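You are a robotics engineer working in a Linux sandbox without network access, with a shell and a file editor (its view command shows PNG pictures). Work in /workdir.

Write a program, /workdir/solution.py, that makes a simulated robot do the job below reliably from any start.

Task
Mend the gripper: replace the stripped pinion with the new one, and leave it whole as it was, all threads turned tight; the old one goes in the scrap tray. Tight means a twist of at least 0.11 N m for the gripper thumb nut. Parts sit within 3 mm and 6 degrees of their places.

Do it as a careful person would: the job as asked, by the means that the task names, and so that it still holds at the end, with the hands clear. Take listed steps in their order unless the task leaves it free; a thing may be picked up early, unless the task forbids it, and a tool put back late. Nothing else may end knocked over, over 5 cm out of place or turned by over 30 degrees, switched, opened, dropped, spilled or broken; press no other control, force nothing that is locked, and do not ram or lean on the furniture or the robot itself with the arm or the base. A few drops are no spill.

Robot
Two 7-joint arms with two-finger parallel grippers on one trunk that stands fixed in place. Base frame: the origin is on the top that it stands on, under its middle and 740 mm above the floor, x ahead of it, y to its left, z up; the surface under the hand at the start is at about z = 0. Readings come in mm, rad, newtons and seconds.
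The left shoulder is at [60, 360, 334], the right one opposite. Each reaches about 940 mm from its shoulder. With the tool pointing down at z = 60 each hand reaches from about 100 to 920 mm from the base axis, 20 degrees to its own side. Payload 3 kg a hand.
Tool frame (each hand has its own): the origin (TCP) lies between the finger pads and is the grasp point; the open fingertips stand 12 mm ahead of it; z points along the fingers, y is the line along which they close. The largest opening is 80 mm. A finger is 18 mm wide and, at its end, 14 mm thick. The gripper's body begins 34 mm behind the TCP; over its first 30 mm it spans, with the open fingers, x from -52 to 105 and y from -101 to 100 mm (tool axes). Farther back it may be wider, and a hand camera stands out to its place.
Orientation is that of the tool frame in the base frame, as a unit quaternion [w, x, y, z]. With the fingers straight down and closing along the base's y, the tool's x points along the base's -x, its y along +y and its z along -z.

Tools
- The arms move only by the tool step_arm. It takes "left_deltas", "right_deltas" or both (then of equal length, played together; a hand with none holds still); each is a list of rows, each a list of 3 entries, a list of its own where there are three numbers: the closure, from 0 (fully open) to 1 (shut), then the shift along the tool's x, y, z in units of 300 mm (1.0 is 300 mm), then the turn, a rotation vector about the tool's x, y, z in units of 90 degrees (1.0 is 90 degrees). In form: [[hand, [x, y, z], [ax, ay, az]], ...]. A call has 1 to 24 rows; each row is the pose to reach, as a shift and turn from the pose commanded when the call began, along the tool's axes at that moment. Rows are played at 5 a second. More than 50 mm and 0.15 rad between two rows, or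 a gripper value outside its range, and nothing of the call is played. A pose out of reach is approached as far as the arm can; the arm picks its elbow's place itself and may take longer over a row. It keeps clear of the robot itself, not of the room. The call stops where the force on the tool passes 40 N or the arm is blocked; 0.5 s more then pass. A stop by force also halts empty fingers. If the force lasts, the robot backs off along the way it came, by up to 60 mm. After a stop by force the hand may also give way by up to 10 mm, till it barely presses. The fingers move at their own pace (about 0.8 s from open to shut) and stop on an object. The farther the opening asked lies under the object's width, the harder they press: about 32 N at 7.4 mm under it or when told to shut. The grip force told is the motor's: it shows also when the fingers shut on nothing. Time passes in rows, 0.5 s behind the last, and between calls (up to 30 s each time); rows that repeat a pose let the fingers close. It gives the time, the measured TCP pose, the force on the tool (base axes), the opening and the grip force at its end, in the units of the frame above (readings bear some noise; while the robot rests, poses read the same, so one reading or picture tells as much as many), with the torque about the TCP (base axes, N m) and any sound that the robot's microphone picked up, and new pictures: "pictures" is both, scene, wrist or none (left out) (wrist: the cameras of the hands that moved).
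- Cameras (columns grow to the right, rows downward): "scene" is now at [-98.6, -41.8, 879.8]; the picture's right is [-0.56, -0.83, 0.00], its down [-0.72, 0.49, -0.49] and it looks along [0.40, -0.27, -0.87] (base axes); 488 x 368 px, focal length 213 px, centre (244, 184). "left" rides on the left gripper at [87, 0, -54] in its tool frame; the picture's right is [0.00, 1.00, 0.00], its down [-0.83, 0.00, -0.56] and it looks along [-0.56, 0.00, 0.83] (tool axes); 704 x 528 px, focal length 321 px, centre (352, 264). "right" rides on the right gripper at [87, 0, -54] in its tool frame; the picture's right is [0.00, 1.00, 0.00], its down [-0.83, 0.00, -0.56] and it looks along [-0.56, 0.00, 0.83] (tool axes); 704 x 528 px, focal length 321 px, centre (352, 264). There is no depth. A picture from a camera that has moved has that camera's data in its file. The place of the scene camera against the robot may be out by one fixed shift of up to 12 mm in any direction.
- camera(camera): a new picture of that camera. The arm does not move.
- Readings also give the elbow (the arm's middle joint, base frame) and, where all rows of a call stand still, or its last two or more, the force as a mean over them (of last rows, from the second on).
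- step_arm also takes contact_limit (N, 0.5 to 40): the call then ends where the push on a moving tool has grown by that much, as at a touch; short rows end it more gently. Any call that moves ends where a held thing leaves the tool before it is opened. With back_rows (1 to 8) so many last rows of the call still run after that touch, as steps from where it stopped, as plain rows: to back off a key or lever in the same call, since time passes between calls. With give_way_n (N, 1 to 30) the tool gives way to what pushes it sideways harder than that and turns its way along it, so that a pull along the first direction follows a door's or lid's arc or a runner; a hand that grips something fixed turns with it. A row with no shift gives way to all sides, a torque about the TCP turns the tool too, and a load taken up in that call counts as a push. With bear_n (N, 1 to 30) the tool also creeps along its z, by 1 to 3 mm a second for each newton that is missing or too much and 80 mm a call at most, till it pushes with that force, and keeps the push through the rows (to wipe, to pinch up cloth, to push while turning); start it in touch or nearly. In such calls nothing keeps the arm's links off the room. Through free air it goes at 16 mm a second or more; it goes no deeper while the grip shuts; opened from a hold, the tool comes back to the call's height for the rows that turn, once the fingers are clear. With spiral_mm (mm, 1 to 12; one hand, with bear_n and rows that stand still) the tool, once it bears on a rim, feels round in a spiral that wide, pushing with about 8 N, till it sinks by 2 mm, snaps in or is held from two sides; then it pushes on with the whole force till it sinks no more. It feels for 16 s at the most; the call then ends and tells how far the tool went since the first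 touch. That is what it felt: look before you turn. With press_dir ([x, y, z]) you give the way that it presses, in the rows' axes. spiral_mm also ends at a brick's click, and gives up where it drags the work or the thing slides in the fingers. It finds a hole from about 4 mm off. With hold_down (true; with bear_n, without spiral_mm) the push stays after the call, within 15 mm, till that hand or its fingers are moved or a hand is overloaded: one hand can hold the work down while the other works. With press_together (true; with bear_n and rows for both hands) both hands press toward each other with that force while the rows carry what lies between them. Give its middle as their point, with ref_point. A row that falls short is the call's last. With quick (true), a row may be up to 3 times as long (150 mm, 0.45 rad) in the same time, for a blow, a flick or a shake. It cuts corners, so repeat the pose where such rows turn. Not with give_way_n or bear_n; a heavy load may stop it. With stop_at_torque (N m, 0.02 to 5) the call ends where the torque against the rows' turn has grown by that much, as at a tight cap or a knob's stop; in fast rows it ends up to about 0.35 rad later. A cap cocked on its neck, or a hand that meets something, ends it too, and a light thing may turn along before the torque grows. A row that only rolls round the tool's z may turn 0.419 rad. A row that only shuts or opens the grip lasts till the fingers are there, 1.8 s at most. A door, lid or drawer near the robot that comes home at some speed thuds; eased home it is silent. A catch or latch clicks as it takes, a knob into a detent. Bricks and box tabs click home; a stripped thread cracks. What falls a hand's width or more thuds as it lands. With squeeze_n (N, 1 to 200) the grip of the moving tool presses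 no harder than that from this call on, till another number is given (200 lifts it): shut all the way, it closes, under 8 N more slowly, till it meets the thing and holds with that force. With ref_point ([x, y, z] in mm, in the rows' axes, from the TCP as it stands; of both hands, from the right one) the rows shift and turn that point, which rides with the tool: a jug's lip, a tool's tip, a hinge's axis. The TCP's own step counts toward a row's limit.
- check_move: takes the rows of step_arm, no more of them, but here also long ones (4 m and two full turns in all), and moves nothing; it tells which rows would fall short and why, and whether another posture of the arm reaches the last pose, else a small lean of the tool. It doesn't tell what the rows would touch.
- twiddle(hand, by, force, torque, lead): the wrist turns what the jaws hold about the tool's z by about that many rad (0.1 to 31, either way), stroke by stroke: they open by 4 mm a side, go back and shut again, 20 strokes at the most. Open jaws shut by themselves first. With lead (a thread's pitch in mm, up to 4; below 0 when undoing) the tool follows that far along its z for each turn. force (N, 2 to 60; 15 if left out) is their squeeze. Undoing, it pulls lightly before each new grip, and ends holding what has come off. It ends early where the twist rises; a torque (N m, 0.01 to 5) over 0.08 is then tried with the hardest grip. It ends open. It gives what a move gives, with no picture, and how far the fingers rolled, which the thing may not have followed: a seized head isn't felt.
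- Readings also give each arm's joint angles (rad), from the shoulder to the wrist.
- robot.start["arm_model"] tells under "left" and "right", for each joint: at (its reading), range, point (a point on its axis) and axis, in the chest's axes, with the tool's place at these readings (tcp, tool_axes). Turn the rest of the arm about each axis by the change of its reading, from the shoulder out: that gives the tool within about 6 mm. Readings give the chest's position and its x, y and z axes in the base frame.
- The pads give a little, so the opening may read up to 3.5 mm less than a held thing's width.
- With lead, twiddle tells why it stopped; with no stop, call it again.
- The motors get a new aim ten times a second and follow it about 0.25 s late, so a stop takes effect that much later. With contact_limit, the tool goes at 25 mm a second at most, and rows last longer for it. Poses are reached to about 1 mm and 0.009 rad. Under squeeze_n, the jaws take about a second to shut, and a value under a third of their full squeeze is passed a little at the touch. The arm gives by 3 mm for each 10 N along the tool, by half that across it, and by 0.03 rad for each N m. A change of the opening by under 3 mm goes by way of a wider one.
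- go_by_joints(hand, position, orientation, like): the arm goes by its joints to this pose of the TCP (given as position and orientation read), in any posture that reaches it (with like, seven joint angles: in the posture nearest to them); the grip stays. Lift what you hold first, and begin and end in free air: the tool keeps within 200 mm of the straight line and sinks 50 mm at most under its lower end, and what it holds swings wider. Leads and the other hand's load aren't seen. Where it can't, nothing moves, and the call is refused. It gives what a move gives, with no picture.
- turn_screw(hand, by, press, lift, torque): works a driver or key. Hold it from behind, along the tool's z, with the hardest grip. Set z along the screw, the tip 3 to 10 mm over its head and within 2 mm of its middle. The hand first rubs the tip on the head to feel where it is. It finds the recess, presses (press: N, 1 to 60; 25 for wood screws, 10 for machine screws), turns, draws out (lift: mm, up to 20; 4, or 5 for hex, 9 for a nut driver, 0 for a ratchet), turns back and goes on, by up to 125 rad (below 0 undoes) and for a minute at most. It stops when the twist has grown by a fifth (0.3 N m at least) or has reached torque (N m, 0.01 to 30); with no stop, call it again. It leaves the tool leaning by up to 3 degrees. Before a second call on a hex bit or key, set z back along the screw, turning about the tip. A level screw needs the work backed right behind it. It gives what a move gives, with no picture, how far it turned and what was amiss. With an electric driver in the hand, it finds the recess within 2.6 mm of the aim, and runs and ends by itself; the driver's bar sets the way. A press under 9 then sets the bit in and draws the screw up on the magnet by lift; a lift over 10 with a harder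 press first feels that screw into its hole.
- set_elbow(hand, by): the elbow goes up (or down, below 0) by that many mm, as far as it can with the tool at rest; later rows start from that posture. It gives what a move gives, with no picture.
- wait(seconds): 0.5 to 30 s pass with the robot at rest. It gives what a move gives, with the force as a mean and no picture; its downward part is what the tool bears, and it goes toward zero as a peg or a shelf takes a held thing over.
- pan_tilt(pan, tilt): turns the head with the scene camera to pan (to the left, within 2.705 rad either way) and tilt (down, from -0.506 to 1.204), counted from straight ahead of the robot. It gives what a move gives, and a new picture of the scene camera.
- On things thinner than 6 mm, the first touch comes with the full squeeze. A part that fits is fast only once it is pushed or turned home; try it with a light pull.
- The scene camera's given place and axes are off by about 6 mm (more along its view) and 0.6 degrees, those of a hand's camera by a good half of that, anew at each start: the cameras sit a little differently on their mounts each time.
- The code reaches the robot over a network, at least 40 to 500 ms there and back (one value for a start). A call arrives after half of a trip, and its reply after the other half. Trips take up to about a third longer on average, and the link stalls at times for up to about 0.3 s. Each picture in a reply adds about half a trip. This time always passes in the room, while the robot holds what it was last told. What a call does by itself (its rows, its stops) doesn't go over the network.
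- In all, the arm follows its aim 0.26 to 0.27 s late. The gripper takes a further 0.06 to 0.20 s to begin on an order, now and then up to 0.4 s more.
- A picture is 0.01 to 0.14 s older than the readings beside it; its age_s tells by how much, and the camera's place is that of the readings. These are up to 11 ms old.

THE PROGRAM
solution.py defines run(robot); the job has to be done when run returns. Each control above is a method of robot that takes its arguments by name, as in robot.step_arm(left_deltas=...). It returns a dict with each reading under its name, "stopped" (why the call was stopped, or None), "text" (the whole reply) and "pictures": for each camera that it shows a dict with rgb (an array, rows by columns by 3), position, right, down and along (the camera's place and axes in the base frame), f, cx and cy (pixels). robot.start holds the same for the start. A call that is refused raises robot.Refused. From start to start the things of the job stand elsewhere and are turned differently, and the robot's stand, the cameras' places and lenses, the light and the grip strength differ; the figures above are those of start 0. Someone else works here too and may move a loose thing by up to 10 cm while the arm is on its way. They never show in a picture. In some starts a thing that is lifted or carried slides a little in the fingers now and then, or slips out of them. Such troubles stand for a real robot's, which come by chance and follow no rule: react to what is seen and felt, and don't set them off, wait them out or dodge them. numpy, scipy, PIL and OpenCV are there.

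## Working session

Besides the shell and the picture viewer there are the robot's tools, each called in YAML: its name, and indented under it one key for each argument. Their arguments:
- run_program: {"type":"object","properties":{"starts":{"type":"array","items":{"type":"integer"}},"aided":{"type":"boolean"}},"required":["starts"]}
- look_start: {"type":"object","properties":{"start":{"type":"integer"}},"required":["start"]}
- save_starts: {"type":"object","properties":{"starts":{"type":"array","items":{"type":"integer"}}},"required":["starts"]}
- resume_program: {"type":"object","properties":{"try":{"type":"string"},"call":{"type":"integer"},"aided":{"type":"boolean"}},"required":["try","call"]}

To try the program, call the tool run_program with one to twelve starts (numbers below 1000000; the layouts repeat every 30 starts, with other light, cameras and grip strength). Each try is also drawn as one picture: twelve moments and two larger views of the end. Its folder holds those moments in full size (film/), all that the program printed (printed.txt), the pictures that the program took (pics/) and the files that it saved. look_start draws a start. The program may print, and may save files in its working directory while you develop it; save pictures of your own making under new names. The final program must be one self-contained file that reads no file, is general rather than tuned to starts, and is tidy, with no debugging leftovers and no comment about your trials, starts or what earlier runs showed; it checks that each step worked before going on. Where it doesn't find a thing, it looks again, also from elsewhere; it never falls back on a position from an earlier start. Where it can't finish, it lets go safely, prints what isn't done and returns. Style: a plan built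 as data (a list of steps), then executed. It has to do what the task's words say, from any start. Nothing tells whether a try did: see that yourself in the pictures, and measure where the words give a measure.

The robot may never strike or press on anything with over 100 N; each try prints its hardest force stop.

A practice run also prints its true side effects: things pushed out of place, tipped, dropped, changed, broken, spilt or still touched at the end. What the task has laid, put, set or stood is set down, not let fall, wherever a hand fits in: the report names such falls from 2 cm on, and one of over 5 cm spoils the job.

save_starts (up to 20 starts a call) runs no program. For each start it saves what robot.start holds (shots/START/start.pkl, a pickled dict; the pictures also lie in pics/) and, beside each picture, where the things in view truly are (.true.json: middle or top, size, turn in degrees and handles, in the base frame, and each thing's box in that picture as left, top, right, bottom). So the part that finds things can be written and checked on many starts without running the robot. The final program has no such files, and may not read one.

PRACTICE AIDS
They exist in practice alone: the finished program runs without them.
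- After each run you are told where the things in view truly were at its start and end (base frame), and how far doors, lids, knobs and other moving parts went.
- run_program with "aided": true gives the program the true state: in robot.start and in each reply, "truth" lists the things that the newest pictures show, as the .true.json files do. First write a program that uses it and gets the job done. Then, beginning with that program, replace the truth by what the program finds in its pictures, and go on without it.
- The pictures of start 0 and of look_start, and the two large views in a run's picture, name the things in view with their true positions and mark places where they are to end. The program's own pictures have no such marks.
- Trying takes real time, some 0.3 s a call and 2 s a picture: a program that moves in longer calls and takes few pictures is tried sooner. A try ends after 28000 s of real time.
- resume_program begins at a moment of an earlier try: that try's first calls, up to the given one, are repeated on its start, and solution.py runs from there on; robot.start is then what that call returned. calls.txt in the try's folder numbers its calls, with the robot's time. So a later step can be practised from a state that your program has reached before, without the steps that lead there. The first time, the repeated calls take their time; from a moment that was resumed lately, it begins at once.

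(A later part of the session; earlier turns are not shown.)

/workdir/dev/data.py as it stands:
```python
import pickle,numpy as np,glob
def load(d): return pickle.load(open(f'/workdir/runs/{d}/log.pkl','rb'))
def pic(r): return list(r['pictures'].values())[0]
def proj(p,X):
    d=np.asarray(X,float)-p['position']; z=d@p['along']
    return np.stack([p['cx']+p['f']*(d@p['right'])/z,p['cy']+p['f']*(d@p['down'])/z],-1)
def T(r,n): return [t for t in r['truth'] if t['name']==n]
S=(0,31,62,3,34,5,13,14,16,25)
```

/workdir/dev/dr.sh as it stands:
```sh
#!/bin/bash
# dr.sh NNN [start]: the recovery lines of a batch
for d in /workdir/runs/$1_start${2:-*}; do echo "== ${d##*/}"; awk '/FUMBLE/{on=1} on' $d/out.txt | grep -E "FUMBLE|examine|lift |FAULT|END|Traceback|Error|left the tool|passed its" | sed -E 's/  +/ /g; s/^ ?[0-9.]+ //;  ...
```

run_program:
  starts: [0,1,5,6,9,10,12,14]
  aided: true

```text
start 0: the program ran to its end; ended at 666 s after 386 calls; force stops 0; side effects: none; picture: runs/033_start0/film.png
truly, at the start (base frame, mm): gripper housing middle [319.0, -293.0, 33.0], turned -58.0 degrees; gripper jaw middle [319.0, -309.0, 65.0], turned -58.0 degrees; gripper jaw middle [319.0, -277.0, 65.0], turned 122.0 degrees; pinion middle [313.0, -39.0, 12.0], turned 91.0 degrees; bearing bridge middle [319.0, -293.0, 51.0], turned -58.0 degrees; gripper thumb nut middle [285.0, -314.0, 63.0], turned -58.0 degrees; gripper thumb nut middle [353.0, -272.0, 63.0], turned -58.0 degrees; stripped pinion middle [319.0, -293.0, 48.0], turned -58.0 degrees; grip scrap tray top [344.0, -510.0, 4.0], turned -80.0 degrees; gripper leaflet middle [579.0, -127.0, 133.0], turned -93.0 degrees; scrap tray middle [344.0, -510.0, 12.0], turned -80.0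 degrees; pinion board middle [384.0, 56.0, 7.0], turned -117.0 degrees
truly, at the end (base frame, mm): gripper housing middle [316.0, -290.0, 33.0], turned -50.0 degrees; gripper jaw middle [319.0, -306.0, 65.0], turned -50.0 degrees; gripper jaw middle [314.0, -275.0, 65.0], turned 129.0 degrees; pinion middle [313.0, -39.0, 12.0], turned 91.0 degrees; bearing bridge middle [316.0, -290.0, 51.0], turned -50.0 degrees; gripper thumb nut middle [279.0, -276.0, 55.0], turned 3.0 degrees; gripper thumb nut middle [347.0, -265.0, 63.0], turned -50.0 degrees; stripped pinion middle [316.0, -290.0, 48.0], turned -50.0 degrees; grip scrap tray top [344.0, -510.0, 4.0], turned -80.0 degrees; gripper leaflet middle [579.0, -127.0, 133.0], turned -93.0 degrees; scrap tray middle [344.0, -510.0, 12.0], turned -80.0 degrees
Could not regain first thumb nut 2: the first thumb nut cannot be picked up
Could not regain first thumb nut 2: the first thumb nut cannot be picked up
Could not regain first thumb nut 2: the first thumb nut cannot be picked up
Could not regain first thumb nut 2: the first thumb nut cannot be picked up
Could not regain first thumb nut 2: the first thumb nut cannot be picked up
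Could not regain first thumb nut 2: the first thumb nut cannot be picked up
Could not regain first thumb nut 2: the first thumb nut cannot be picked up
Not done: regain first thumb nut 2; fumble first thumb nut 2; regain first thumb nut 3; fumble first thumb nut 3; screw on the first thumb nut

start 1: the program ran to its end; ended at 1376 s after 851 calls; force stops 1, the hardest at 40 N; side effects: grip worn pinion was dropped, not set down; picture: runs/033_start1/film.png
truly, at the start (base frame, mm): gripper housing middle [302.0, -53.0, 33.0], turned -117.0 degrees; gripper jaw middle [288.0, -62.0, 65.0], turned -117.0 degrees; gripper jaw middle [315.0, -45.0, 65.0], turned 63.0 degrees; pinion middle [140.0, -175.0, 12.0], turned 50.0 degrees; bearing bridge middle [302.0, -53.0, 51.0], turned -117.0 degrees; gripper thumb nut middle [266.0, -35.0, 63.0], turned -117.0 degrees; gripper thumb nut middle [337.0, -72.0, 63.0], turned -117.0 degrees; grip scrap tray top [262.0, -230.0, 4.0], turned -164.0 degrees; gripper leaflet middle [493.0, -269.0, 133.0], turned -90.0 degrees; scrap tray middle [262.0, -230.0, 12.0], turned -164.0 degrees; pinion board middle [290.0, 132.0, 7.0], turned -110.0 degrees
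truly, at the end (base frame, mm): gripper housing middle [302.0, -51.0, 33.0], turned -114.0 degrees; gripper jaw middle [290.0, -58.0, 65.0], turned -114.0 degrees; gripper jaw middle [313.0, -43.0, 65.0], turned 65.0 degrees; pinion middle [140.0, -175.0, 12.0], turned 50.0 degrees; bearing bridge middle [443.0, 165.0, 4.0], turned -112.0 degrees; gripper thumb nut middle [430.0, 75.0, 8.0], turned 44.0 degrees; gripper thumb nut middle [504.0, 75.0, 8.0], turned -22.0 degrees; stripped pinion middle [64.0, -42.0, 12.0], turned -28.0 degrees; grip scrap tray top [262.0, -230.0, 4.0], turned -164.0 degrees; gripper leaflet middle [493.0, -269.0, 133.0], turned -90.0 degrees; scrap tray middle [262.0, -230.0, 12.0], turned -164.0 degrees
Could not regain stripped pinion 1: stopped in row 11 (right hand): the force on the tool passed its limit at 40 N (the readings are fro
Could not regain stripped pinion 1: the stripped pinion cannot be picked up
Could not regain stripped pinion 1: the stripped pinion cannot be picked up
Could not regain stripped pinion 1: the stripped pinion cannot be picked up
Could not regain stripped pinion 1: the stripped pinion cannot be picked up
Could not regain stripped pinion 1: the stripped pinion cannot be picked up
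Could not regain stripped pinion 1: the stripped pinion cannot be picked up
Not done: regain stripped pinion 1; fumble stripped pinion 1; put the stripped pinion in the scrap tray; regain new pinion 0; fumble new pinion 0; regain new pinion 1; fumble new pinion 1; put in the new pinion

start 5: the program ran to its end; ended at 849 s after 566 calls; force stops 0; side effects: none; picture: runs/033_start5/film.png
truly, at the start (base frame, mm): gripper housing middle [281.0, 36.0, 33.0], turned -87.0 degrees; gripper jaw middle [274.0, 22.0, 65.0], turned -87.0 degrees; gripper jaw middle [288.0, 50.0, 65.0], turned 93.0 degrees; pinion middle [451.0, 9.0, 12.0], turned 89.0 degrees; bearing bridge middle [281.0, 36.0, 51.0], turned -87.0 degrees; grip scrap tray top [295.0, -174.0, 4.0], turned -60.0 degrees; gripper leaflet middle [599.0, 38.0, 133.0], turned -92.0 degrees; pinion board middle [407.0, 287.0, 7.0], turned -103.0 degrees
truly, at the end (base frame, mm): gripper housing middle [279.0, 34.0, 33.0], turned -78.0 degrees; gripper jaw middle [274.0, 20.0, 65.0], turned -78.0 degrees; gripper jaw middle [285.0, 48.0, 65.0], turned 102.0 degrees; pinion middle [451.0, 9.0, 12.0], turned 89.0 degrees; bearing bridge middle [430.0, -270.0, 4.0], turned -68.0 degrees; gripper thumb nut middle [430.0, 135.0, 8.0], turned -23.0 degrees; gripper thumb nut middle [416.0, -90.0, 8.0], turned 65.0 degrees; stripped pinion middle [290.0, 43.0, 53.0], turned -73.0 degrees; grip scrap tray top [295.0, -174.0, 4.0], turned -60.0 degrees; pinion board middle [407.0, 287.0, 7.0], turned -103.0 degrees
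Could not put the stripped pinion in the scrap tray: the stripped pinion cannot be picked up
Could not put the stripped pinion in the scrap tray: the stripped pinion cannot be picked up
Could not put the stripped pinion in the scrap tray: the stripped pinion cannot be picked up
Could not put the stripped pinion in the scrap tray: the stripped pinion cannot be picked up
Could not put the stripped pinion in the scrap tray: the stripped pinion cannot be picked up
Could not put the stripped pinion in the scrap tray: the stripped pinion cannot be picked up
Could not put the stripped pinion in the scrap tray: the stripped pinion cannot be picked up
Not done: put the stripped pinion in the scrap tray; regain new pinion 0; fumble new pinion 0; regain new pinion 1; fumble new pinion 1; put in the new pinion

start 6: the program ran to its end; ended at 909 s after 657 calls; force stops 1, the hardest at 40 N; side effects: none; picture: runs/033_start6/film.png
truly, at the start (base frame, mm): gripper housing middle [248.0, 20.0, 33.0], turned -105.0 degrees; gripper jaw middle [237.0, 9.0, 65.0], turned -105.0 degrees; gripper jaw middle [260.0, 31.0, 65.0], turned 75.0 degrees; pinion middle [374.0, 96.0, 12.0], turned -120.0 degrees; bearing bridge middle [248.0, 20.0, 51.0], turned -105.0 degrees; grip scrap tray top [331.0, -148.0, 4.0], turned 80.0 degrees; gripper leaflet middle [605.0, -72.0, 133.0], turned -82.0 degrees; pinion board middle [363.0, 233.0, 7.0], turned -75.0 degrees; scrap tray middle [331.0, -148.0, 12.0], turned 80.0 degrees
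truly, at the end (base frame, mm): gripper housing middle [252.0, 23.0, 33.0], turned -98.0 degrees; gripper jaw middle [241.0, 10.0, 65.0], turned -98.0 degrees; gripper jaw middle [261.0, 38.0, 65.0], turned 81.0 degrees; pinion middle [374.0, 96.0, 12.0], turned -120.0 degrees; bearing bridge middle [252.0, 23.0, 51.0], turned 82.0 degrees; gripper thumb nut middle [431.0, 31.0, 8.0], turned -43.0 degrees; gripper thumb nut middle [415.0, -45.0, 8.0], turned 66.0 degrees; stripped pinion middle [252.0, 23.0, 48.0], turned -92.0 degrees; grip scrap tray top [331.0, -148.0, 4.0], turned 80.0 degrees; scrap tray middle [331.0, -148.0, 12.0], turned 80.0 degrees; pinion board middle [363.0, 233.0, 7.0], turned -75.0 degrees; gripper leaflet middle [605.0, -72.0, 133.0], turned -82.0 degrees
The gripper is mended, and the stripped pinion is in the scrap tray.

start 9: the program ran to its end; ended at 3469 s after 2233 calls; force stops 0; side effects: none; picture: runs/033_start9/film.png
truly, at the start (base frame, mm): gripper housing middle [285.0, 74.0, 33.0], turned -132.0 degrees; gripper jaw middle [270.0, 70.0, 65.0], turned -132.0 degrees; gripper jaw middle [300.0, 79.0, 65.0], turned 48.0 degrees; pinion middle [471.0, 136.0, 12.0], turned -60.0 degrees; bearing bridge middle [285.0, 74.0, 51.0], turned -132.0 degrees; grip scrap tray top [326.0, -187.0, 4.0], turned -99.0 degrees; gripper leaflet middle [616.0, 54.0, 133.0], turned -87.0 degrees; pinion board middle [400.0, 300.0, 7.0], turned -97.0 degrees; scrap tray middle [326.0, -187.0, 12.0], turned -99.0 degrees
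truly, at the end (base frame, mm): gripper housing middle [286.0, 70.0, 33.0], turned -131.0 degrees; gripper jaw middle [272.0, 66.0, 65.0], turned -131.0 degrees; gripper jaw middle [301.0, 75.0, 65.0], turned 50.0 degrees; pinion middle [471.0, 136.0, 12.0], turned -60.0 degrees; bearing bridge middle [481.0, -224.0, 14.0], turned 9.0 degrees; gripper thumb nut middle [384.0, -46.0, 8.0], turned 97.0 degrees; stripped pinion middle [286.0, 70.0, 48.0], turned -135.0 degrees; grip scrap tray top [326.0, -187.0, 4.0], turned -99.0 degrees; scrap tray middle [326.0, -187.0, 12.0], turned -99.0 degrees
Could not regain bearing bridge 2: the bearing bridge cannot be stood upright
Could not regain bearing bridge 2: the bearing bridge cannot be stood upright
Could not regain bearing bridge 2: the bearing bridge cannot be stood upright
Could not regain bearing bridge 2: the bearing bridge cannot be stood upright
Could not regain bearing bridge 2: the bearing bridge cannot be stood upright
Could not regain bearing bridge 2: the bearing bridge cannot be stood upright
Could not regain bearing bridge 2: the bearing bridge cannot be stood upright
Not done: regain bearing bridge 2; fumble bearing bridge 2; regain bearing bridge 3; fumble bearing bridge 3; put on the bearing bridge

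start 10: the program ran to its end; ended at 1187 s after 767 calls; force stops 1, the hardest at 40 N; side effects: none; picture: runs/033_start10/film.png
truly, at the start (base frame, mm): gripper housing middle [329.0, 56.0, 33.0], turned -73.0 degrees; gripper jaw middle [325.0, 41.0, 65.0], turned -73.0 degrees; gripper jaw middle [333.0, 71.0, 65.0], turned 107.0 degrees; pinion middle [197.0, 106.0, 12.0], turned -105.0 degrees; bearing bridge middle [329.0, 56.0, 51.0], turned -73.0 degrees; grip scrap tray top [292.0, -160.0, 4.0], turned -57.0 degrees; gripper leaflet middle [547.0, 37.0, 133.0], turned -86.0 degrees; pinion board middle [296.0, 337.0, 7.0], turned -79.0 degrees
truly, at the end (base frame, mm): gripper housing middle [330.0, 60.0, 33.0], turned -62.0 degrees; gripper jaw middle [329.0, 45.0, 65.0], turned -62.0 degrees; gripper jaw middle [330.0, 74.0, 65.0], turned 117.0 degrees; pinion middle [197.0, 106.0, 12.0], turned -105.0 degrees; bearing bridge middle [409.0, 68.0, 4.0], turned -20.0 degrees; gripper thumb nut middle [386.0, 224.0, 8.0], turned 71.0 degrees; stripped pinion middle [330.0, 59.0, 48.0], turned -63.0 degrees; grip scrap tray top [292.0, -160.0, 4.0], turned -57.0 degrees; pinion board middle [296.0, 337.0, 7.0], turned -79.0 degrees; gripper leaflet middle [547.0, 37.0, 133.0], turned -86.0 degrees
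Could not put on the bearing bridge: the bearing bridge cannot be picked up
Could not put on the bearing bridge: the bearing bridge cannot be picked up
Could not put on the bearing bridge: the bearing bridge cannot be picked up
Could not put on the bearing bridge: the bearing bridge cannot be picked up
Could not put on the bearing bridge: the bearing bridge cannot be picked up
Could not put on the bearing bridge: the bearing bridge cannot be picked up
Could not put on the bearing bridge: the bearing bridge cannot be picked up
Not done: put on the bearing bridge

start 12: the program ran to its end; ended at 1160 s after 712 calls; force stops 1, the hardest at 40 N; side effects: none; picture: runs/033_start12/film.png
truly, at the start (base frame, mm): gripper housing middle [305.0, -65.0, 33.0], turned -104.0 degrees; gripper jaw middle [294.0, -76.0, 65.0], turned -104.0 degrees; gripper jaw middle [316.0, -54.0, 65.0], turned 76.0 degrees; pinion middle [105.0, -154.0, 12.0], turned -27.0 degrees; bearing bridge middle [305.0, -65.0, 51.0], turned -104.0 degrees; gripper thumb nut middle [266.0, -55.0, 63.0], turned -104.0 degrees; gripper thumb nut middle [344.0, -75.0, 63.0], turned -104.0 degrees; grip scrap tray top [265.0, -397.0, 4.0], turned -103.0 degrees; gripper leaflet middle [503.0, -140.0, 133.0], turned -92.0 degrees; scrap tray middle [265.0, -397.0, 12.0], turned -103.0 degrees; pinion board middle [302.0, 141.0, 7.0], turned -108.0 degrees
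truly, at the end (base frame, mm): gripper housing middle [306.0, -55.0, 33.0], turned -91.0 degrees; gripper jaw middle [298.0, -68.0, 65.0], turned -91.0 degrees; gripper jaw middle [314.0, -43.0, 65.0], turned 88.0 degrees; pinion middle [105.0, -154.0, 12.0], turned -27.0 degrees; bearing bridge middle [306.0, -55.0, 51.0], turned -91.0 degrees; gripper thumb nut middle [286.0, -20.0, 54.0], turned 61.0 degrees; gripper thumb nut middle [346.0, -56.0, 63.0], turned -91.0 degrees; stripped pinion middle [306.0, -55.0, 48.0], turned -94.0 degrees; grip scrap tray top [265.0, -397.0, 4.0], turned -103.0 degrees; gripper leaflet middle [503.0, -140.0, 133.0], turned -92.0 degrees; scrap tray middle [265.0, -397.0, 12.0], turned -103.0 degrees
Could not regain first thumb nut 1: a pose was out of reach
Could not regain first thumb nut 1: a pose was out of reach
Could not regain first thumb nut 2: a pose was out of reach
Could not regain first thumb nut 3: the first thumb nut cannot be picked up
Could not regain first thumb nut 3: the first thumb nut cannot be picked up
Could not regain first thumb nut 3: the first thumb nut cannot be picked up
Could not regain first thumb nut 3: the first thumb nut cannot be picked up
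Could not regain first thumb nut 3: the first thumb nut cannot be picked up
Could not regain first thumb nut 3: the first thumb nut cannot be picked up
Could not regain first thumb nut 3: the first thumb nut cannot be picked up
Not done: regain first thumb nut 3; fumble first thumb nut 3; screw on the first thumb nut

start 14: the program ran to its end; ended at 1344 s after 963 calls; force stops 0; side effects: none; picture: runs/033_start14/film.png
truly, at the start (base frame, mm): gripper housing middle [405.0, -162.0, 33.0], turned -96.0 degrees; gripper jaw middle [396.0, -174.0, 65.0], turned -96.0 degrees; gripper jaw middle [414.0, -149.0, 65.0], turned 84.0 degrees; pinion middle [405.0, 135.0, 20.0], turned -91.0 degrees; bearing bridge middle [405.0, -162.0, 51.0], turned -96.0 degrees; gripper thumb nut middle [365.0, -157.0, 63.0], turned -96.0 degrees; gripper thumb nut middle [445.0, -166.0, 63.0], turned -96.0 degrees; stripped pinion middle [405.0, -162.0, 48.0], turned -96.0 degrees; grip scrap tray top [387.0, -382.0, 4.0], turned -114.0 degrees; gripper leaflet middle [576.0, -206.0, 133.0], turned -90.0 degrees; scrap tray middle [387.0, -382.0, 12.0], turned -114.0 degrees; pinion board middle [371.0, 130.0, 7.0], turned -96.0 degrees
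truly, at the end (base frame, mm): gripper housing middle [406.0, -165.0, 33.0], turned -89.0 degrees; gripper jaw middle [398.0, -178.0, 65.0], turned -89.0 degrees; gripper jaw middle [414.0, -151.0, 65.0], turned 91.0 degrees; pinion middle [405.0, 135.0, 20.0], turned -91.0 degrees; bearing bridge middle [236.0, 0.0, 4.0], turned -90.0 degrees; gripper thumb nut middle [280.0, -90.0, 8.0], turned 79.0 degrees; gripper thumb nut middle [323.0, -30.0, 8.0], turned 175.0 degrees; stripped pinion middle [408.0, -173.0, 50.0], turned -97.0 degrees; grip scrap tray top [387.0, -382.0, 4.0], turned -114.0 degrees
Could not take off the second thumb nut: the second thumb nut slipped out of the fingers
Could not put the stripped pinion in the scrap tray: the stripped pinion cannot be picked up
Could not put the stripped pinion in the scrap tray: the stripped pinion cannot be picked up
Could not put the stripped pinion in the scrap tray: the stripped pinion cannot be picked up
Could not put the stripped pinion in the scrap tray: the stripped pinion cannot be picked up
Could not put the stripped pinion in the scrap tray: the stripped pinion cannot be picked up
Could not put the stripped pinion in the scrap tray: the stripped pinion cannot be picked up
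Could not put the stripped pinion in the scrap tray: the stripped pinion cannot be picked up
Not done: put the stripped pinion in the scrap tray; regain new pinion 0; fumble new pinion 0; regain new pinion 1; fumble new pinion 1; put in the new pinion
```

```bash
cd /workdir/dev; for s in 0 12 5 14; do W=125 ./dr.sh 033 $s | awk '!seen[$2 $3 $4 $5 $6 $7]++' | head -24; done
```

```text
== 033_start0
c150 FUMBLE nut low [ 0.8 38.1 69.4]
c168 ex -> True q0.55 #17 (289.6 -313.6 66.9 y23.5 t92) err[-0.1 -0.3 -0.4] y0 T90 rel[-3. 27. 67.] 
c187 lift w22.6 hold[-10.6 -0. 11.4] inhand77 lean15
c209 ex -> True q0.98 #22 (392.3 -117.0 0.0 y-10.9 t0) err[ 0.3 0. -0. ] y0 T0 rel[ 83. -170. 8.] 
c227 lift w23.1 hold[ 0.5 0. 16.2] inhand0 lean0
c232 FUMBLE nut low [ 1.4 39.6 68.6]
c250 ex -> True q0.57 #27 (282.0 -271.4 61.3 y76.6 t137) err[ 0.2 -0.1 0.5] y0 T138 rel[35. 19. 55.] 
c274 FAULT regain nut 2 the nut cannot be picked up [0.065, -0.468, 0.274, 3.016, 0.227, 0.592, -1.349]
c386 END drift (4.4 0.4 0.0 y8.5 t0)
== 033_start12
c164 FUMBLE nut over [ 0.8 40. 78.4]
c189 ex -> True q0.47 #23 (199.0 14.2 16.7 y-175.4 t178) err[0.8 0. 0.7] y0 T180 rel[ 67. 110. 8.] 
c207 lift w22.8 hold[1.1 0. 0.5] inhand146 lean31
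c212 FAULT regain nut 1 a pose was out of reach [0.133, 0.492, 0.696, 3.023, -0.045, -0.579, -0.81]
c235 ex -> True q0.93 #29 (146.7 74.2 16.6 y-85.9 t178) err[0.5 0.1 0.6] y0 T180 rel[126. 162. 8.] 
c259 lift w22.2 hold[5.4 0. 4.8] inhand146 lean32
c277 ex -> True q0.94 #34 (150.5 70.1 17.1 y-88.2 t178) err[ 0.3 -0. 1.2] y0 T180 rel[122. 158. 8.] 
c318 ex -> True q0.77 #41 (69.0 17.5 16.5 y-4.7 t168) err[ 1.4 -0.2 0.8] y0 T180 rel[ 68. 242. 8.] 
c428 ex -> True q0.89 #46 (151.5 66.9 12.0 y-130.4 t90) err[-0.3 -0. -0. ] y0 T90 rel[125. 151. 12.] 
c447 lift w22.5 hold[-9.5 0.1 12.5] inhand69 lean22
c465 ex -> True q0.99 #51 (155.5 69.4 0.0 y1.4 t0) err[ 0.5 -0.6 -0. ] y0 T0 rel[122. 153. 8.] 
c477 lift w23.0 hold[ 0.1 -0. 16.5] inhand0 lean0
c483 FUMBLE nut lane [-0.8 63.3 79.6]
c499 ex -> True q0.89 #56 (228.9 -51.0 0.0 y179.7 t0) err[-0.1 -0. -0.1] y0 T0 rel[ 2. 78. 8.] 
c518 lift w23.1 hold[-2.6 -0. 20.2] inhand17 lean17
c533 FAULT regain nut 2 a pose was out of reach [2.855, 0.241, -1.829, 2.974, 0.147, 0.094, 0.888]
c537 joints [2.269, 0.679, -2.412, 2.41, 0.445, 1.304, -0.394] [1.662, 0.518, -1.433, 1.927, -0.047, 1.585, -1.141] stopped (
c556 lift w23.1 hold[-0.2 -0. 16.7] inhand0 lean0
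c561 FUMBLE nut over [ 1. 39.2 79.9]
c577 ex -> True q0.57 #64 (287.2 -19.7 63.0 y160.2 t174) err[ 0.5 -0.2 1.1] y0 T174 rel[34. 21. 54.] 
c600 FAULT regain nut 3 the nut cannot be picked up [0.351, -0.07, 0.574, 2.752, 0.094, 0.449, -1.255]
c712 END drift (10.5 0.3 0.0 y12.7 t0)
== 033_start5
c333 FUMBLE stripped pinion over [ 0.3 3. 76.7]
c362 ex -> False q0.12 #29 (275.4 32.2 0.0 y-0.0 t0) err[ -3.6 -1.8 -36. ] y-7 T0 rel[ 1. -1. 48.] 
c392 ex . -> True q0.78 #39 (278.5 33.0 36.7 y98.4 t1) err[-0.6 -0.8 0.7] y1 T0 rel[ 1. -1. 48.] FITTED
c409 lift w14.7 hold[ 0.7 -0. 27. ] inhand0 lean0
c414 FUMBLE stripped pinion over [ 2.4 -0.9 77.5]
c443 ex -> False q0.17 #45 (278.8 35.7 0.0 y-0.0 t0) err[-11.2 -7.3 -41. ] y13 T79 rel[ 8. -13. 53.] 
c473 ex . -> True q0.72 #55 (277.7 39.6 54.6 y15.7 t92) err[-0.8 -0. 1.1] y-1 T79 rel[ 8. -13. 53.] 
c496 FAULT put the stripped pinion in the scrap tray the stripped pinion cannot be picked up [0.574, -0.042, 0.41, 2.745, 0.0
c566 END drift (-1.3 1.7 0.0 y8.4 t0)
== 033_start14
c672 FUMBLE stripped pinion lane [ 0.1 38.7 77.5]
c688 ex -> True q0.60 #32 (365.9 -165.1 57.8 y2.1 t1) err[-0.3 -0.3 0.9] y1 T0 rel[ 1. 40. 69.] 
c701 lift w15.2 hold[ 0. -0. 26.9] inhand0 lean1
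c726 ex -> False q0.09 #38 (375.9 -164.9 0.0 y-0.0 t0) err[-32.1 8.1 -38. ] y7 T137 rel[-8. -2. 50.] 
c744 ex -> False q0.12 #44 (375.9 -164.9 0.0 y-0.0 t0) err[-32.1 8.1 -38. ] y7 T137 rel[-8. -2. 50.] 
c796 ex -> False q0.12 #56 (375.9 -164.9 0.0 y-0.0 t0) err[-32.1 8.1 -38. ] y7 T137 rel[-8. -2. 50.] 
c796 ex . -> False q0.12 #56 (375.9 -164.9 0.0 y-0.0 t0) err[-32.1 8.1 -38. ] y7 T137 rel[-8. -2. 50.] 
c833 ex -> False q0.28 #66 (375.9 -164.9 0.0 y-0.0 t0) err[-32.1 8.1 -38. ] y7 T137 rel[-8. -1. 50.] 
c856 ex -> False q0.11 #71 (375.9 -164.9 0.0 y-0.0 t0) err[-32.1 8.1 -38. ] y7 T137 rel[-8. -1. 50.] 
c883 ex . -> True q0.81 #80 (436.7 -174.0 40.4 y-5.1 t124) err[ 18.7 -1.3 -16.3] y2 T137 rel[-8. -1. 50.] 
c893 FAULT put the stripped pinion in the scrap tray the stripped pinion cannot be picked up [-0.01, -0.49, 0.01, 2.435, 0.00
c963 END drift (-3.1 -2.4 0.0 y7.0 t0)
```

```bash
cd /workdir/dev; for s in 1 9 10; do W=135 ./dr.sh 033 $s | head -26; done; cat tools.py t42.py
```

```text
== 033_start1
c406 FUMBLE stripped pinion lane [-1. 44.1 79.4]
c425 ex -> False q0.11 #29 (261.4 -33.9 0.0 y-0.0 t0) err[197.4 8.1 0.1] y-2 T118 rel[-87. 221. 12.] 
c521 ex -> False q0.16 #41 (261.4 -33.9 0.0 y-0.0 t0) err[197.4 8.1 0.1] y-2 T118 rel[-87. 222. 12.] 
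c537 FAULT regain stripped pinion 1 stopped in row 11 (right hand): the force on the tool passed its limit at 40 N (the readings are fr
c594 ex -> False q0.20 #48 (261.4 -33.9 0.0 y-0.0 t0) err[197.4 8.1 0.1] y-2 T118 rel[-87. 222. 12.] 
c611 ex -> True q0.41 #52 (57.3 -49.5 18.3 y63.7 t119) err[0.2 0.4 0.5] y2 T118 rel[-87. 222. 12.] 
c647 FAULT regain stripped pinion 1 the stripped pinion cannot be picked up [-0.005, -0.49, 0.005, 2.44, -0.002, 1.192, -0.002]
c687 FAULT regain stripped pinion 1 the stripped pinion cannot be picked up [-0.009, -0.485, 0.01, 2.433, 0.003, 1.196, 0.002]
c727 FAULT regain stripped pinion 1 the stripped pinion cannot be picked up [-0.007, -0.49, 0.007, 2.44, 0.002, 1.196, -0.005]
c767 FAULT regain stripped pinion 1 the stripped pinion cannot be picked up [-0.007, -0.487, 0.007, 2.433, 0.0, 1.197, 0.003]
c807 FAULT regain stripped pinion 1 the stripped pinion cannot be picked up [-0.005, -0.492, 0.003, 2.442, -0.005, 1.187, -0.002]
c847 FAULT regain stripped pinion 1 the stripped pinion cannot be picked up [-0.003, -0.494, 0.003, 2.442, -0.002, 1.19, 0.0]
c851 END drift (3.4 0.7 0.0 y4.0 t0)
== 033_start9
c341 FUMBLE bridge over [ 2.7 1. 77. ]
c357 ex -> True q0.63 #28 (286.3 69.6 46.8 y138.8 t1) err[ 0.3 -0.4 -0.3] y-0 T0 rel[ 1. 0. 51.] FITTED
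c372 lift w27.0 hold[27.1 -0. 15.3] inhand0 lean0
c377 FUMBLE bridge low [-0.6 3. 67.9]
c393 ex -> True q0.62 #33 (282.8 65.9 61.5 y126.7 t61) err[ 0.5 -0.5 0.4] y-0 T61 rel[-8. 1. 63.] 
c413 lift w7.7 hold[12.7 -3.9 20.6] inhand90 lean41
c444 ex -> False q0.00 #39 (461.9 -266.0 14.4 y-83.5 t90) err[ 3.4 10.5 0.4] y-70 T90 rel[-152. -358. 14.] 
c472 ex -> False q0.13 #45 (461.9 -266.0 14.4 y-83.5 t90) err[ 3.4 10.5 0.4] y-70 T90 rel[-152. -358. 14.] 
c533 ex -> False q0.19 #51 (461.9 -266.0 14.4 y-83.5 t90) err[ 3.4 10.5 0.4] y-70 T90 rel[-152. -358. 14.] 
c553 ex -> False q0.00 #56 (461.9 -266.0 14.4 y-83.5 t90) err[ 3.4 10.5 0.4] y-70 T90 rel[-152. -358. 14.] 
c588 ex -> True q0.49 #66 (457.4 -274.5 15.3 y169.0 t96) err[-0.4 1.7 0.9] y2 T90 rel[-155. -358. 14.] 
c604 lift w7.5 hold[32.7 -3.9 8.7] inhand90 lean6
c656 ex -> False q0.08 #78 (475.9 -224.9 14.6 y66.7 t90) err[1.4 8.5 0.6] y63 T90 rel[-112. -342. 14.] 
c656 ex -> False q0.08 #78 (475.9 -224.9 14.6 y66.7 t90) err[1.4 8.5 0.6] y63 T90 rel[-112. -342. 14.] 
c656 ex -> False q0.08 #78 (475.9 -224.9 14.6 y66.7 t90) err[1.4 8.5 0.6] y63 T90 rel[-112. -342. 14.] 
c684 ex -> False q0.13 #84 (475.9 -224.9 14.6 y66.7 t90) err[1.4 8.5 0.6] y63 T90 rel[-112. -342. 14.] 
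c745 ex -> False q0.19 #90 (475.9 -224.9 14.6 y66.7 t90) err[1.4 8.5 0.6] y63 T90 rel[-112. -342. 14.] 
c764 ex -> False q0.00 #95 (475.9 -224.9 14.6 y66.7 t90) err[1.4 8.5 0.6] y63 T90 rel[-112. -342. 14.] 
c783 ex -> True q0.49 #99 (471.7 -241.2 14.5 y152.4 t92) err[-0.4 -0.5 0.4] y-32 T90 rel[-112. -342. 14.] 
c797 lift w7.8 hold[-40.1 -3.8 9.5] inhand90 lean2
c824 ex -> True q0.50 #104 (474.8 -221.9 14.9 y-35.9 t92) err[-0.1 -1.6 0.8] y-1 T90 rel[ -94. -332. 14.] 
c842 lift w8.1 hold[-39.6 -3.8 9. ] inhand90 lean2
c862 ex -> True q0.52 #109 (480.6 -223.5 14.7 y-117.1 t90) err[-0.3 -1.3 0.7] y-84 T90 rel[ -92. -338. 14.] 
c876 lift w7.8 hold[-39.4 -3.8 9. ] inhand90 lean0
c896 ex -> True q0.49 #114 (481.3 -216.0 14.8 y129.6 t89) err[-0.7 -1.2 0.9] y-56 T90 rel[ -93. -335. 14.] 
== 033_start10
c342 FUMBLE bridge lane [ 1. 18.7 80.2]
c360 ex -> True q0.59 #30 (315.0 50.9 64.1 y28.7 t8) err[-0.6 -0.8 -0.1] y-0 T8 rel[ 0. 14. 68.] 
c379 lift w27.2 hold[-40.3 -0. 13. ] inhand0 lean8
c399 lift w27.3 hold[-40.1 0. 15.1] inhand0 lean0
c426 lift w27.0 hold[26.8 -0. 14.9] inhand0 lean0
c434 FUMBLE bridge lane [ 0.3 -31.8 80.9]
c450 ex -> True q0.67 #41 (356.0 71.2 65.9 y27.6 t8) err[-0.5 -1. 0.7] y-0 T8 rel[ -0. -31. 69.] 
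c465 lift w27.8 hold[35.9 -0. 12.9] inhand0 lean8
c493 lift w26.9 hold[26.8 0. 15.1] inhand0 lean0
c501 FUMBLE bridge lane [ 0.5 -39.7 78.7]
c525 ex -> False q0.19 #50 (387.5 90.2 0.0 y-0.0 t0) err[ 18.5 10.2 -49.1] y-27 T17 rel[ 0. -45. 53.] 
c570 ex -> True q0.64 #60 (367.2 78.2 49.1 y26.1 t17) err[-0.8 -1.3 -0.2] y-1 T17 rel[ 1. -46. 53.] 
c589 lift w27.2 hold[27.8 0. 12.7] inhand0 lean17
c609 lift w26.9 hold[27.2 0. 15.3] inhand0 lean0
c616 FUMBLE bridge lane [ -3.3 -61. 77.3]
c632 ex -> True q0.61 #68 (408.8 67.5 0.0 y69.9 t0) err[-0.2 -0.5 -0.1] y-0 T0 rel[-29. -75. 4.] 
c655 FAULT put on the bridge the bridge cannot be picked up [0.483, -0.028, 0.351, 2.717, 0.017, 0.452, 1.178]
c673 FAULT put on the bridge the bridge cannot be picked up [0.0, -0.494, 0.0, 2.433, -0.003, 1.203, 0.005]
c691 FAULT put on the bridge the bridge cannot be picked up [0.0, -0.487, 0.003, 2.435, -0.003, 1.192, 0.007]
c709 FAULT put on the bridge the bridge cannot be picked up [-0.005, -0.492, 0.005, 2.44, 0.003, 1.197, -0.005]
c727 FAULT put on the bridge the bridge cannot be picked up [-0.007, -0.483, 0.005, 2.435, 0.002, 1.19, -0.003]
c745 FAULT put on the bridge the bridge cannot be picked up [-0.009, -0.49, 0.005, 2.438, -0.002, 1.19, 0.0]
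c763 FAULT put on the bridge the bridge cannot be picked up [-0.002, -0.487, 0.0, 2.435, 0.002, 1.196, 0.002]
c767 END drift (4.2 -2.2 0.0 y10.9 t0)
import pickle,glob,json,time,numpy as np
np.set_printoptions(precision=2,suppress=True,linewidth=200)
for f in sorted(glob.glob('/workdir/dev/src/*.py')): exec(compile(open(f).read(),f,'exec'))
from data import load,pic,T,S
CAM=frame((87,0,-54)); CAM[:3,:3]=np.c_[[0,1,0],[-.8273,0,-.5618],[-.5618,0,.8273]]
def view_of(p,width=80,mount=np.eye(4)):
    c=np.eye(4); c[:3,:3]=np.c_[p['right'],p['down'],p['along']]; c[:3,3]=p['position']; tool=c@inv(CAM); w=width/2-2
    f=[carry(tool,s*np.array([1,k,1])) for k in (1,-1) for s in (prism(oblong(12.5,11,y=w+9.5),-9,15.5),prism(oblong(14,17,y=w+22),-40,-6,oblong(13,11,y=w+11)))]
    return View(p,mount,f)
def sheet(ims,cols,size=400,out='/tmp/m1.png',h=None):
    h=h or size
    W=np.zeros((h*((len(ims)+cols-1)//cols),size*cols,3),np.uint8)
    for k,im in enumerate(ims):
        s=min(size/im.shape[1],h/im.shape[0]); im=cv2.resize(im,None,fx=s,fy=s,interpolation=cv2.INTER_AREA if s<1 else cv2.INTER_CUBIC)[:h,:size]
        W[k//cols*h:k//cols*h+im.shape[0],k%cols*size:k%cols*size+im.shape[1]]=im
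    cv2.imwrite(out,W[...,::-1])
def dots(v,shape,pose,pad=25,k=4,reach=3):
    p,n,d,_=v.outline(shape,pose,reach); at=v.project(carry(pose,p)); e=at+n*(d-(at*n).sum(1))[:,None]
    al=v.project(carry(pose,shape.points)); lo=np.maximum(al.min(0)-pad,0).astype(int); hi=(al.max(0)+pad).astype(int)
    im=cv2.resize(np.uint8(255*(v.rgb[lo[1]:hi[1],lo[0]:hi[0]]/255.)**.6),None,fx=k,fy=k,interpolation=cv2.INTER_CUBIC)
    for a,b in zip(at,e):
        cv2.circle(im,tuple(np.int32((a-lo+.5)*k)),2,(0,255,255),-1); cv2.circle(im,tuple(np.int32((b-lo+.5)*k)),2,(255,0,255),-1)
    return im
def looks(run):
    L=[]
    with open(f'/workdir/runs/{run}/looks.pkl','rb') as f:
        while True:
            try: L.append(pickle.load(f))
            except EOFError: return L
def lview(l):
    p={**l['pic'],'rgb':cv2.imdecode(l['pic']['rgb'],1)}; y=l['width']/2
    class R: pass
    h=Hand.__new__(Hand); h.side=l['side']; h.pose=l['pose']; h.width=l['width']; h.mount=l['mount']; h.reply={'pictures':{l['side']:p}}; h.follow=lambda *a,**k:None; h.aim=None
    return Hand.look(h)
def jawx(l):
    tr=l['truth']; h=[t for t in tr if t['name']=='gripper housing']; j=[t for t in tr if 'jaw' in t['name']]
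    pin=[t for t in tr if 'pinion' in t['name'] and 'board' not in t['name'] and 44<t['centre'][2]<52]
    if len(j)<2: return None
    d=np.array(j[0]['centre'][:2])-j[1]['centre'][:2]; a=np.radians(j[0]['yaw'])
    return round(float(d@[np.cos(a),np.sin(a)])/2,1), j[0]['yaw'], [int(wrap(p['yaw']-j[0]['yaw'],30)) for p in pin]
from tools import *
import types
def job_at(run,call,start=3):
    d=pickle.load(open(f'/workdir/shots/{start}/start.pkl','rb'))
    class R:
        start=d; Refused=KeyError
        def check_move(s,**k): return {'text':'every row is in reach'}
    job=Job(R())
    with open(f'/workdir/runs/{run}/states.pkl','rb') as f:
        bench=pickle.load(f)
        while True:
            c,title,st=pickle.load(f)
            if c==call: break
    job.bench=Bench.__new__(Bench); job.bench.__dict__.update(bench)
    for h,x in zip(job.hands,st['hands']):
        h.__dict__.update(x); h.load=next((p for p in job.parts if p.name==x['load']),None)
    job.hand,job.worker=(next((h for h in job.hands if h.side==st[k]),None) for k in ('hand','worker'))
    job.housing.pose,job.tray.pose=st['housing'],st['tray']
    for p,x in zip(job.parts,st['parts']): p.__dict__.update(x)
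    job.__dict__.update(st['job']); return job
if __name__=='__main__':
    job=job_at('031_start33',166); h=job.hand; nut=job.nuts[1]
    job.housing.pose=flat(314.5,51.9,0,np.radians(110.1))
    h.load=nut; nut.fitted=False; h.held=23; h.hold=inv(pointing((0,0,18),0)); h.aim=pointing((353.6,64.6,97),np.radians(54.5))
    for spot in job.spots(nut,h):
        goal=job.choose([h.standing(spot,y,0) for y in np.arange(16)*PI/8],35,margin=15)
        print(spot[:2,3],goal is not None)
        if goal is not None: break
    path=job.way(job.hover(goal),23); tops=job.obstacles()
    for p in path: print(p[:3,3],round(heading(p),2),carry(inv(job.housing.pose),p[:3,3]),round(h.clearance(p,23,tops),1))
```

```bash
cd /workdir/runs; for s in 1 6 10 12; do echo == $s; grep -v "   x " 033_start$s/out.txt | grep -B4 -A2 -E "passed its|stopped \(" | sed 's/   */ /g' | cut -c1-220; done; grep -n -E "^(53[3-8]) " 033_start1/calls.txt | cut -c1-250; sed -n '530,540p' 033_start1/calls.txt | cut -c1-200
```

```text
== 1
 840.2 c470 -> None right q0.79 #38 [ -4.9 -1.1 -12.1] [-0.5 0.3 0.1] err[ 0.6 1. -0. ] y1 T0
 840.2 c470 find stripped pinion
 857.4 c521 examine stripped pinion [261.4 -33.9 0. ] -> False q0.16 #41 (261.4 -33.9 0.0 y-0.0 t0) err[197.4 8.1 0.1] y-2 T118 rel[-87. 222. 12.] 
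 913.7 c537 ! {} row 11 (right hand): the force on the tool passed i [245.7, -72.8, 105.4] yaw 1.57 F [0.4, 0.1, 0.7] w 79.9
 913.7 c537 FAULT regain stripped pinion 1 stopped in row 11 (right hand): the force on the tool passed its limit at 40 N (the readings are from after the stop); the commanded pose is now the measured one [0.454, -0.077,
 913.7 c537 recover 
 916.8 c540 retreat 
== 6
== 10
== 12
 736.4 c533 ! {} [294.1, 99.4, 114.5] yaw -0.00 F [-0.4, -0.4, 0.9] w 31.0
 736.4 c533 FAULT regain first thumb nut 2 a pose was out of reach [2.855, 0.241, -1.829, 2.974, 0.147, 0.094, 0.888]
 736.4 c533 recover 
 737.6 c534 retreat 
 741.6 c537 joints [2.269, 0.679, -2.412, 2.41, 0.445, 1.304, -0.394] [1.662, 0.518, -1.433, 1.927, -0.047, 1.585, -1.141] stopped (left hand): the force on the tool passed its limit at 40 N (the readings are from after 
 741.6 c537 STEP regain first thumb nut 2 [1.662, 0.518, -1.433]
 741.6 c537 retreat 
 748.8 c540 joints [2.032, 0.85, -2.26, 2.391, 0.62, 1.415, -0.541] [1.773, 0.36, -1.78, 2.075, 0.232, 1.805, -0.253] stopped (left hand): the arm was blocked (hand on something outside); the commanded pose is now the me
 748.8 c540 fetch first thumb nut
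 748.8 c540 pick_up first thumb nut
533:533 908.5 s step_arm
534:534 909.7 s check_move
535:535 910.2 s check_move
536:536 910.7 s check_move
537:537 913.7 s step_arm
538:538 914.9 s step_arm
530 903.3 s step_arm
531 904.3 s check_move
532 907.2 s step_arm
533 908.5 s step_arm
534 909.7 s check_move
535 910.2 s check_move
536 910.7 s check_move
537 913.7 s step_arm
538 914.9 s step_arm
539 915.4 s check_move
540 916.8 s step_arm
```

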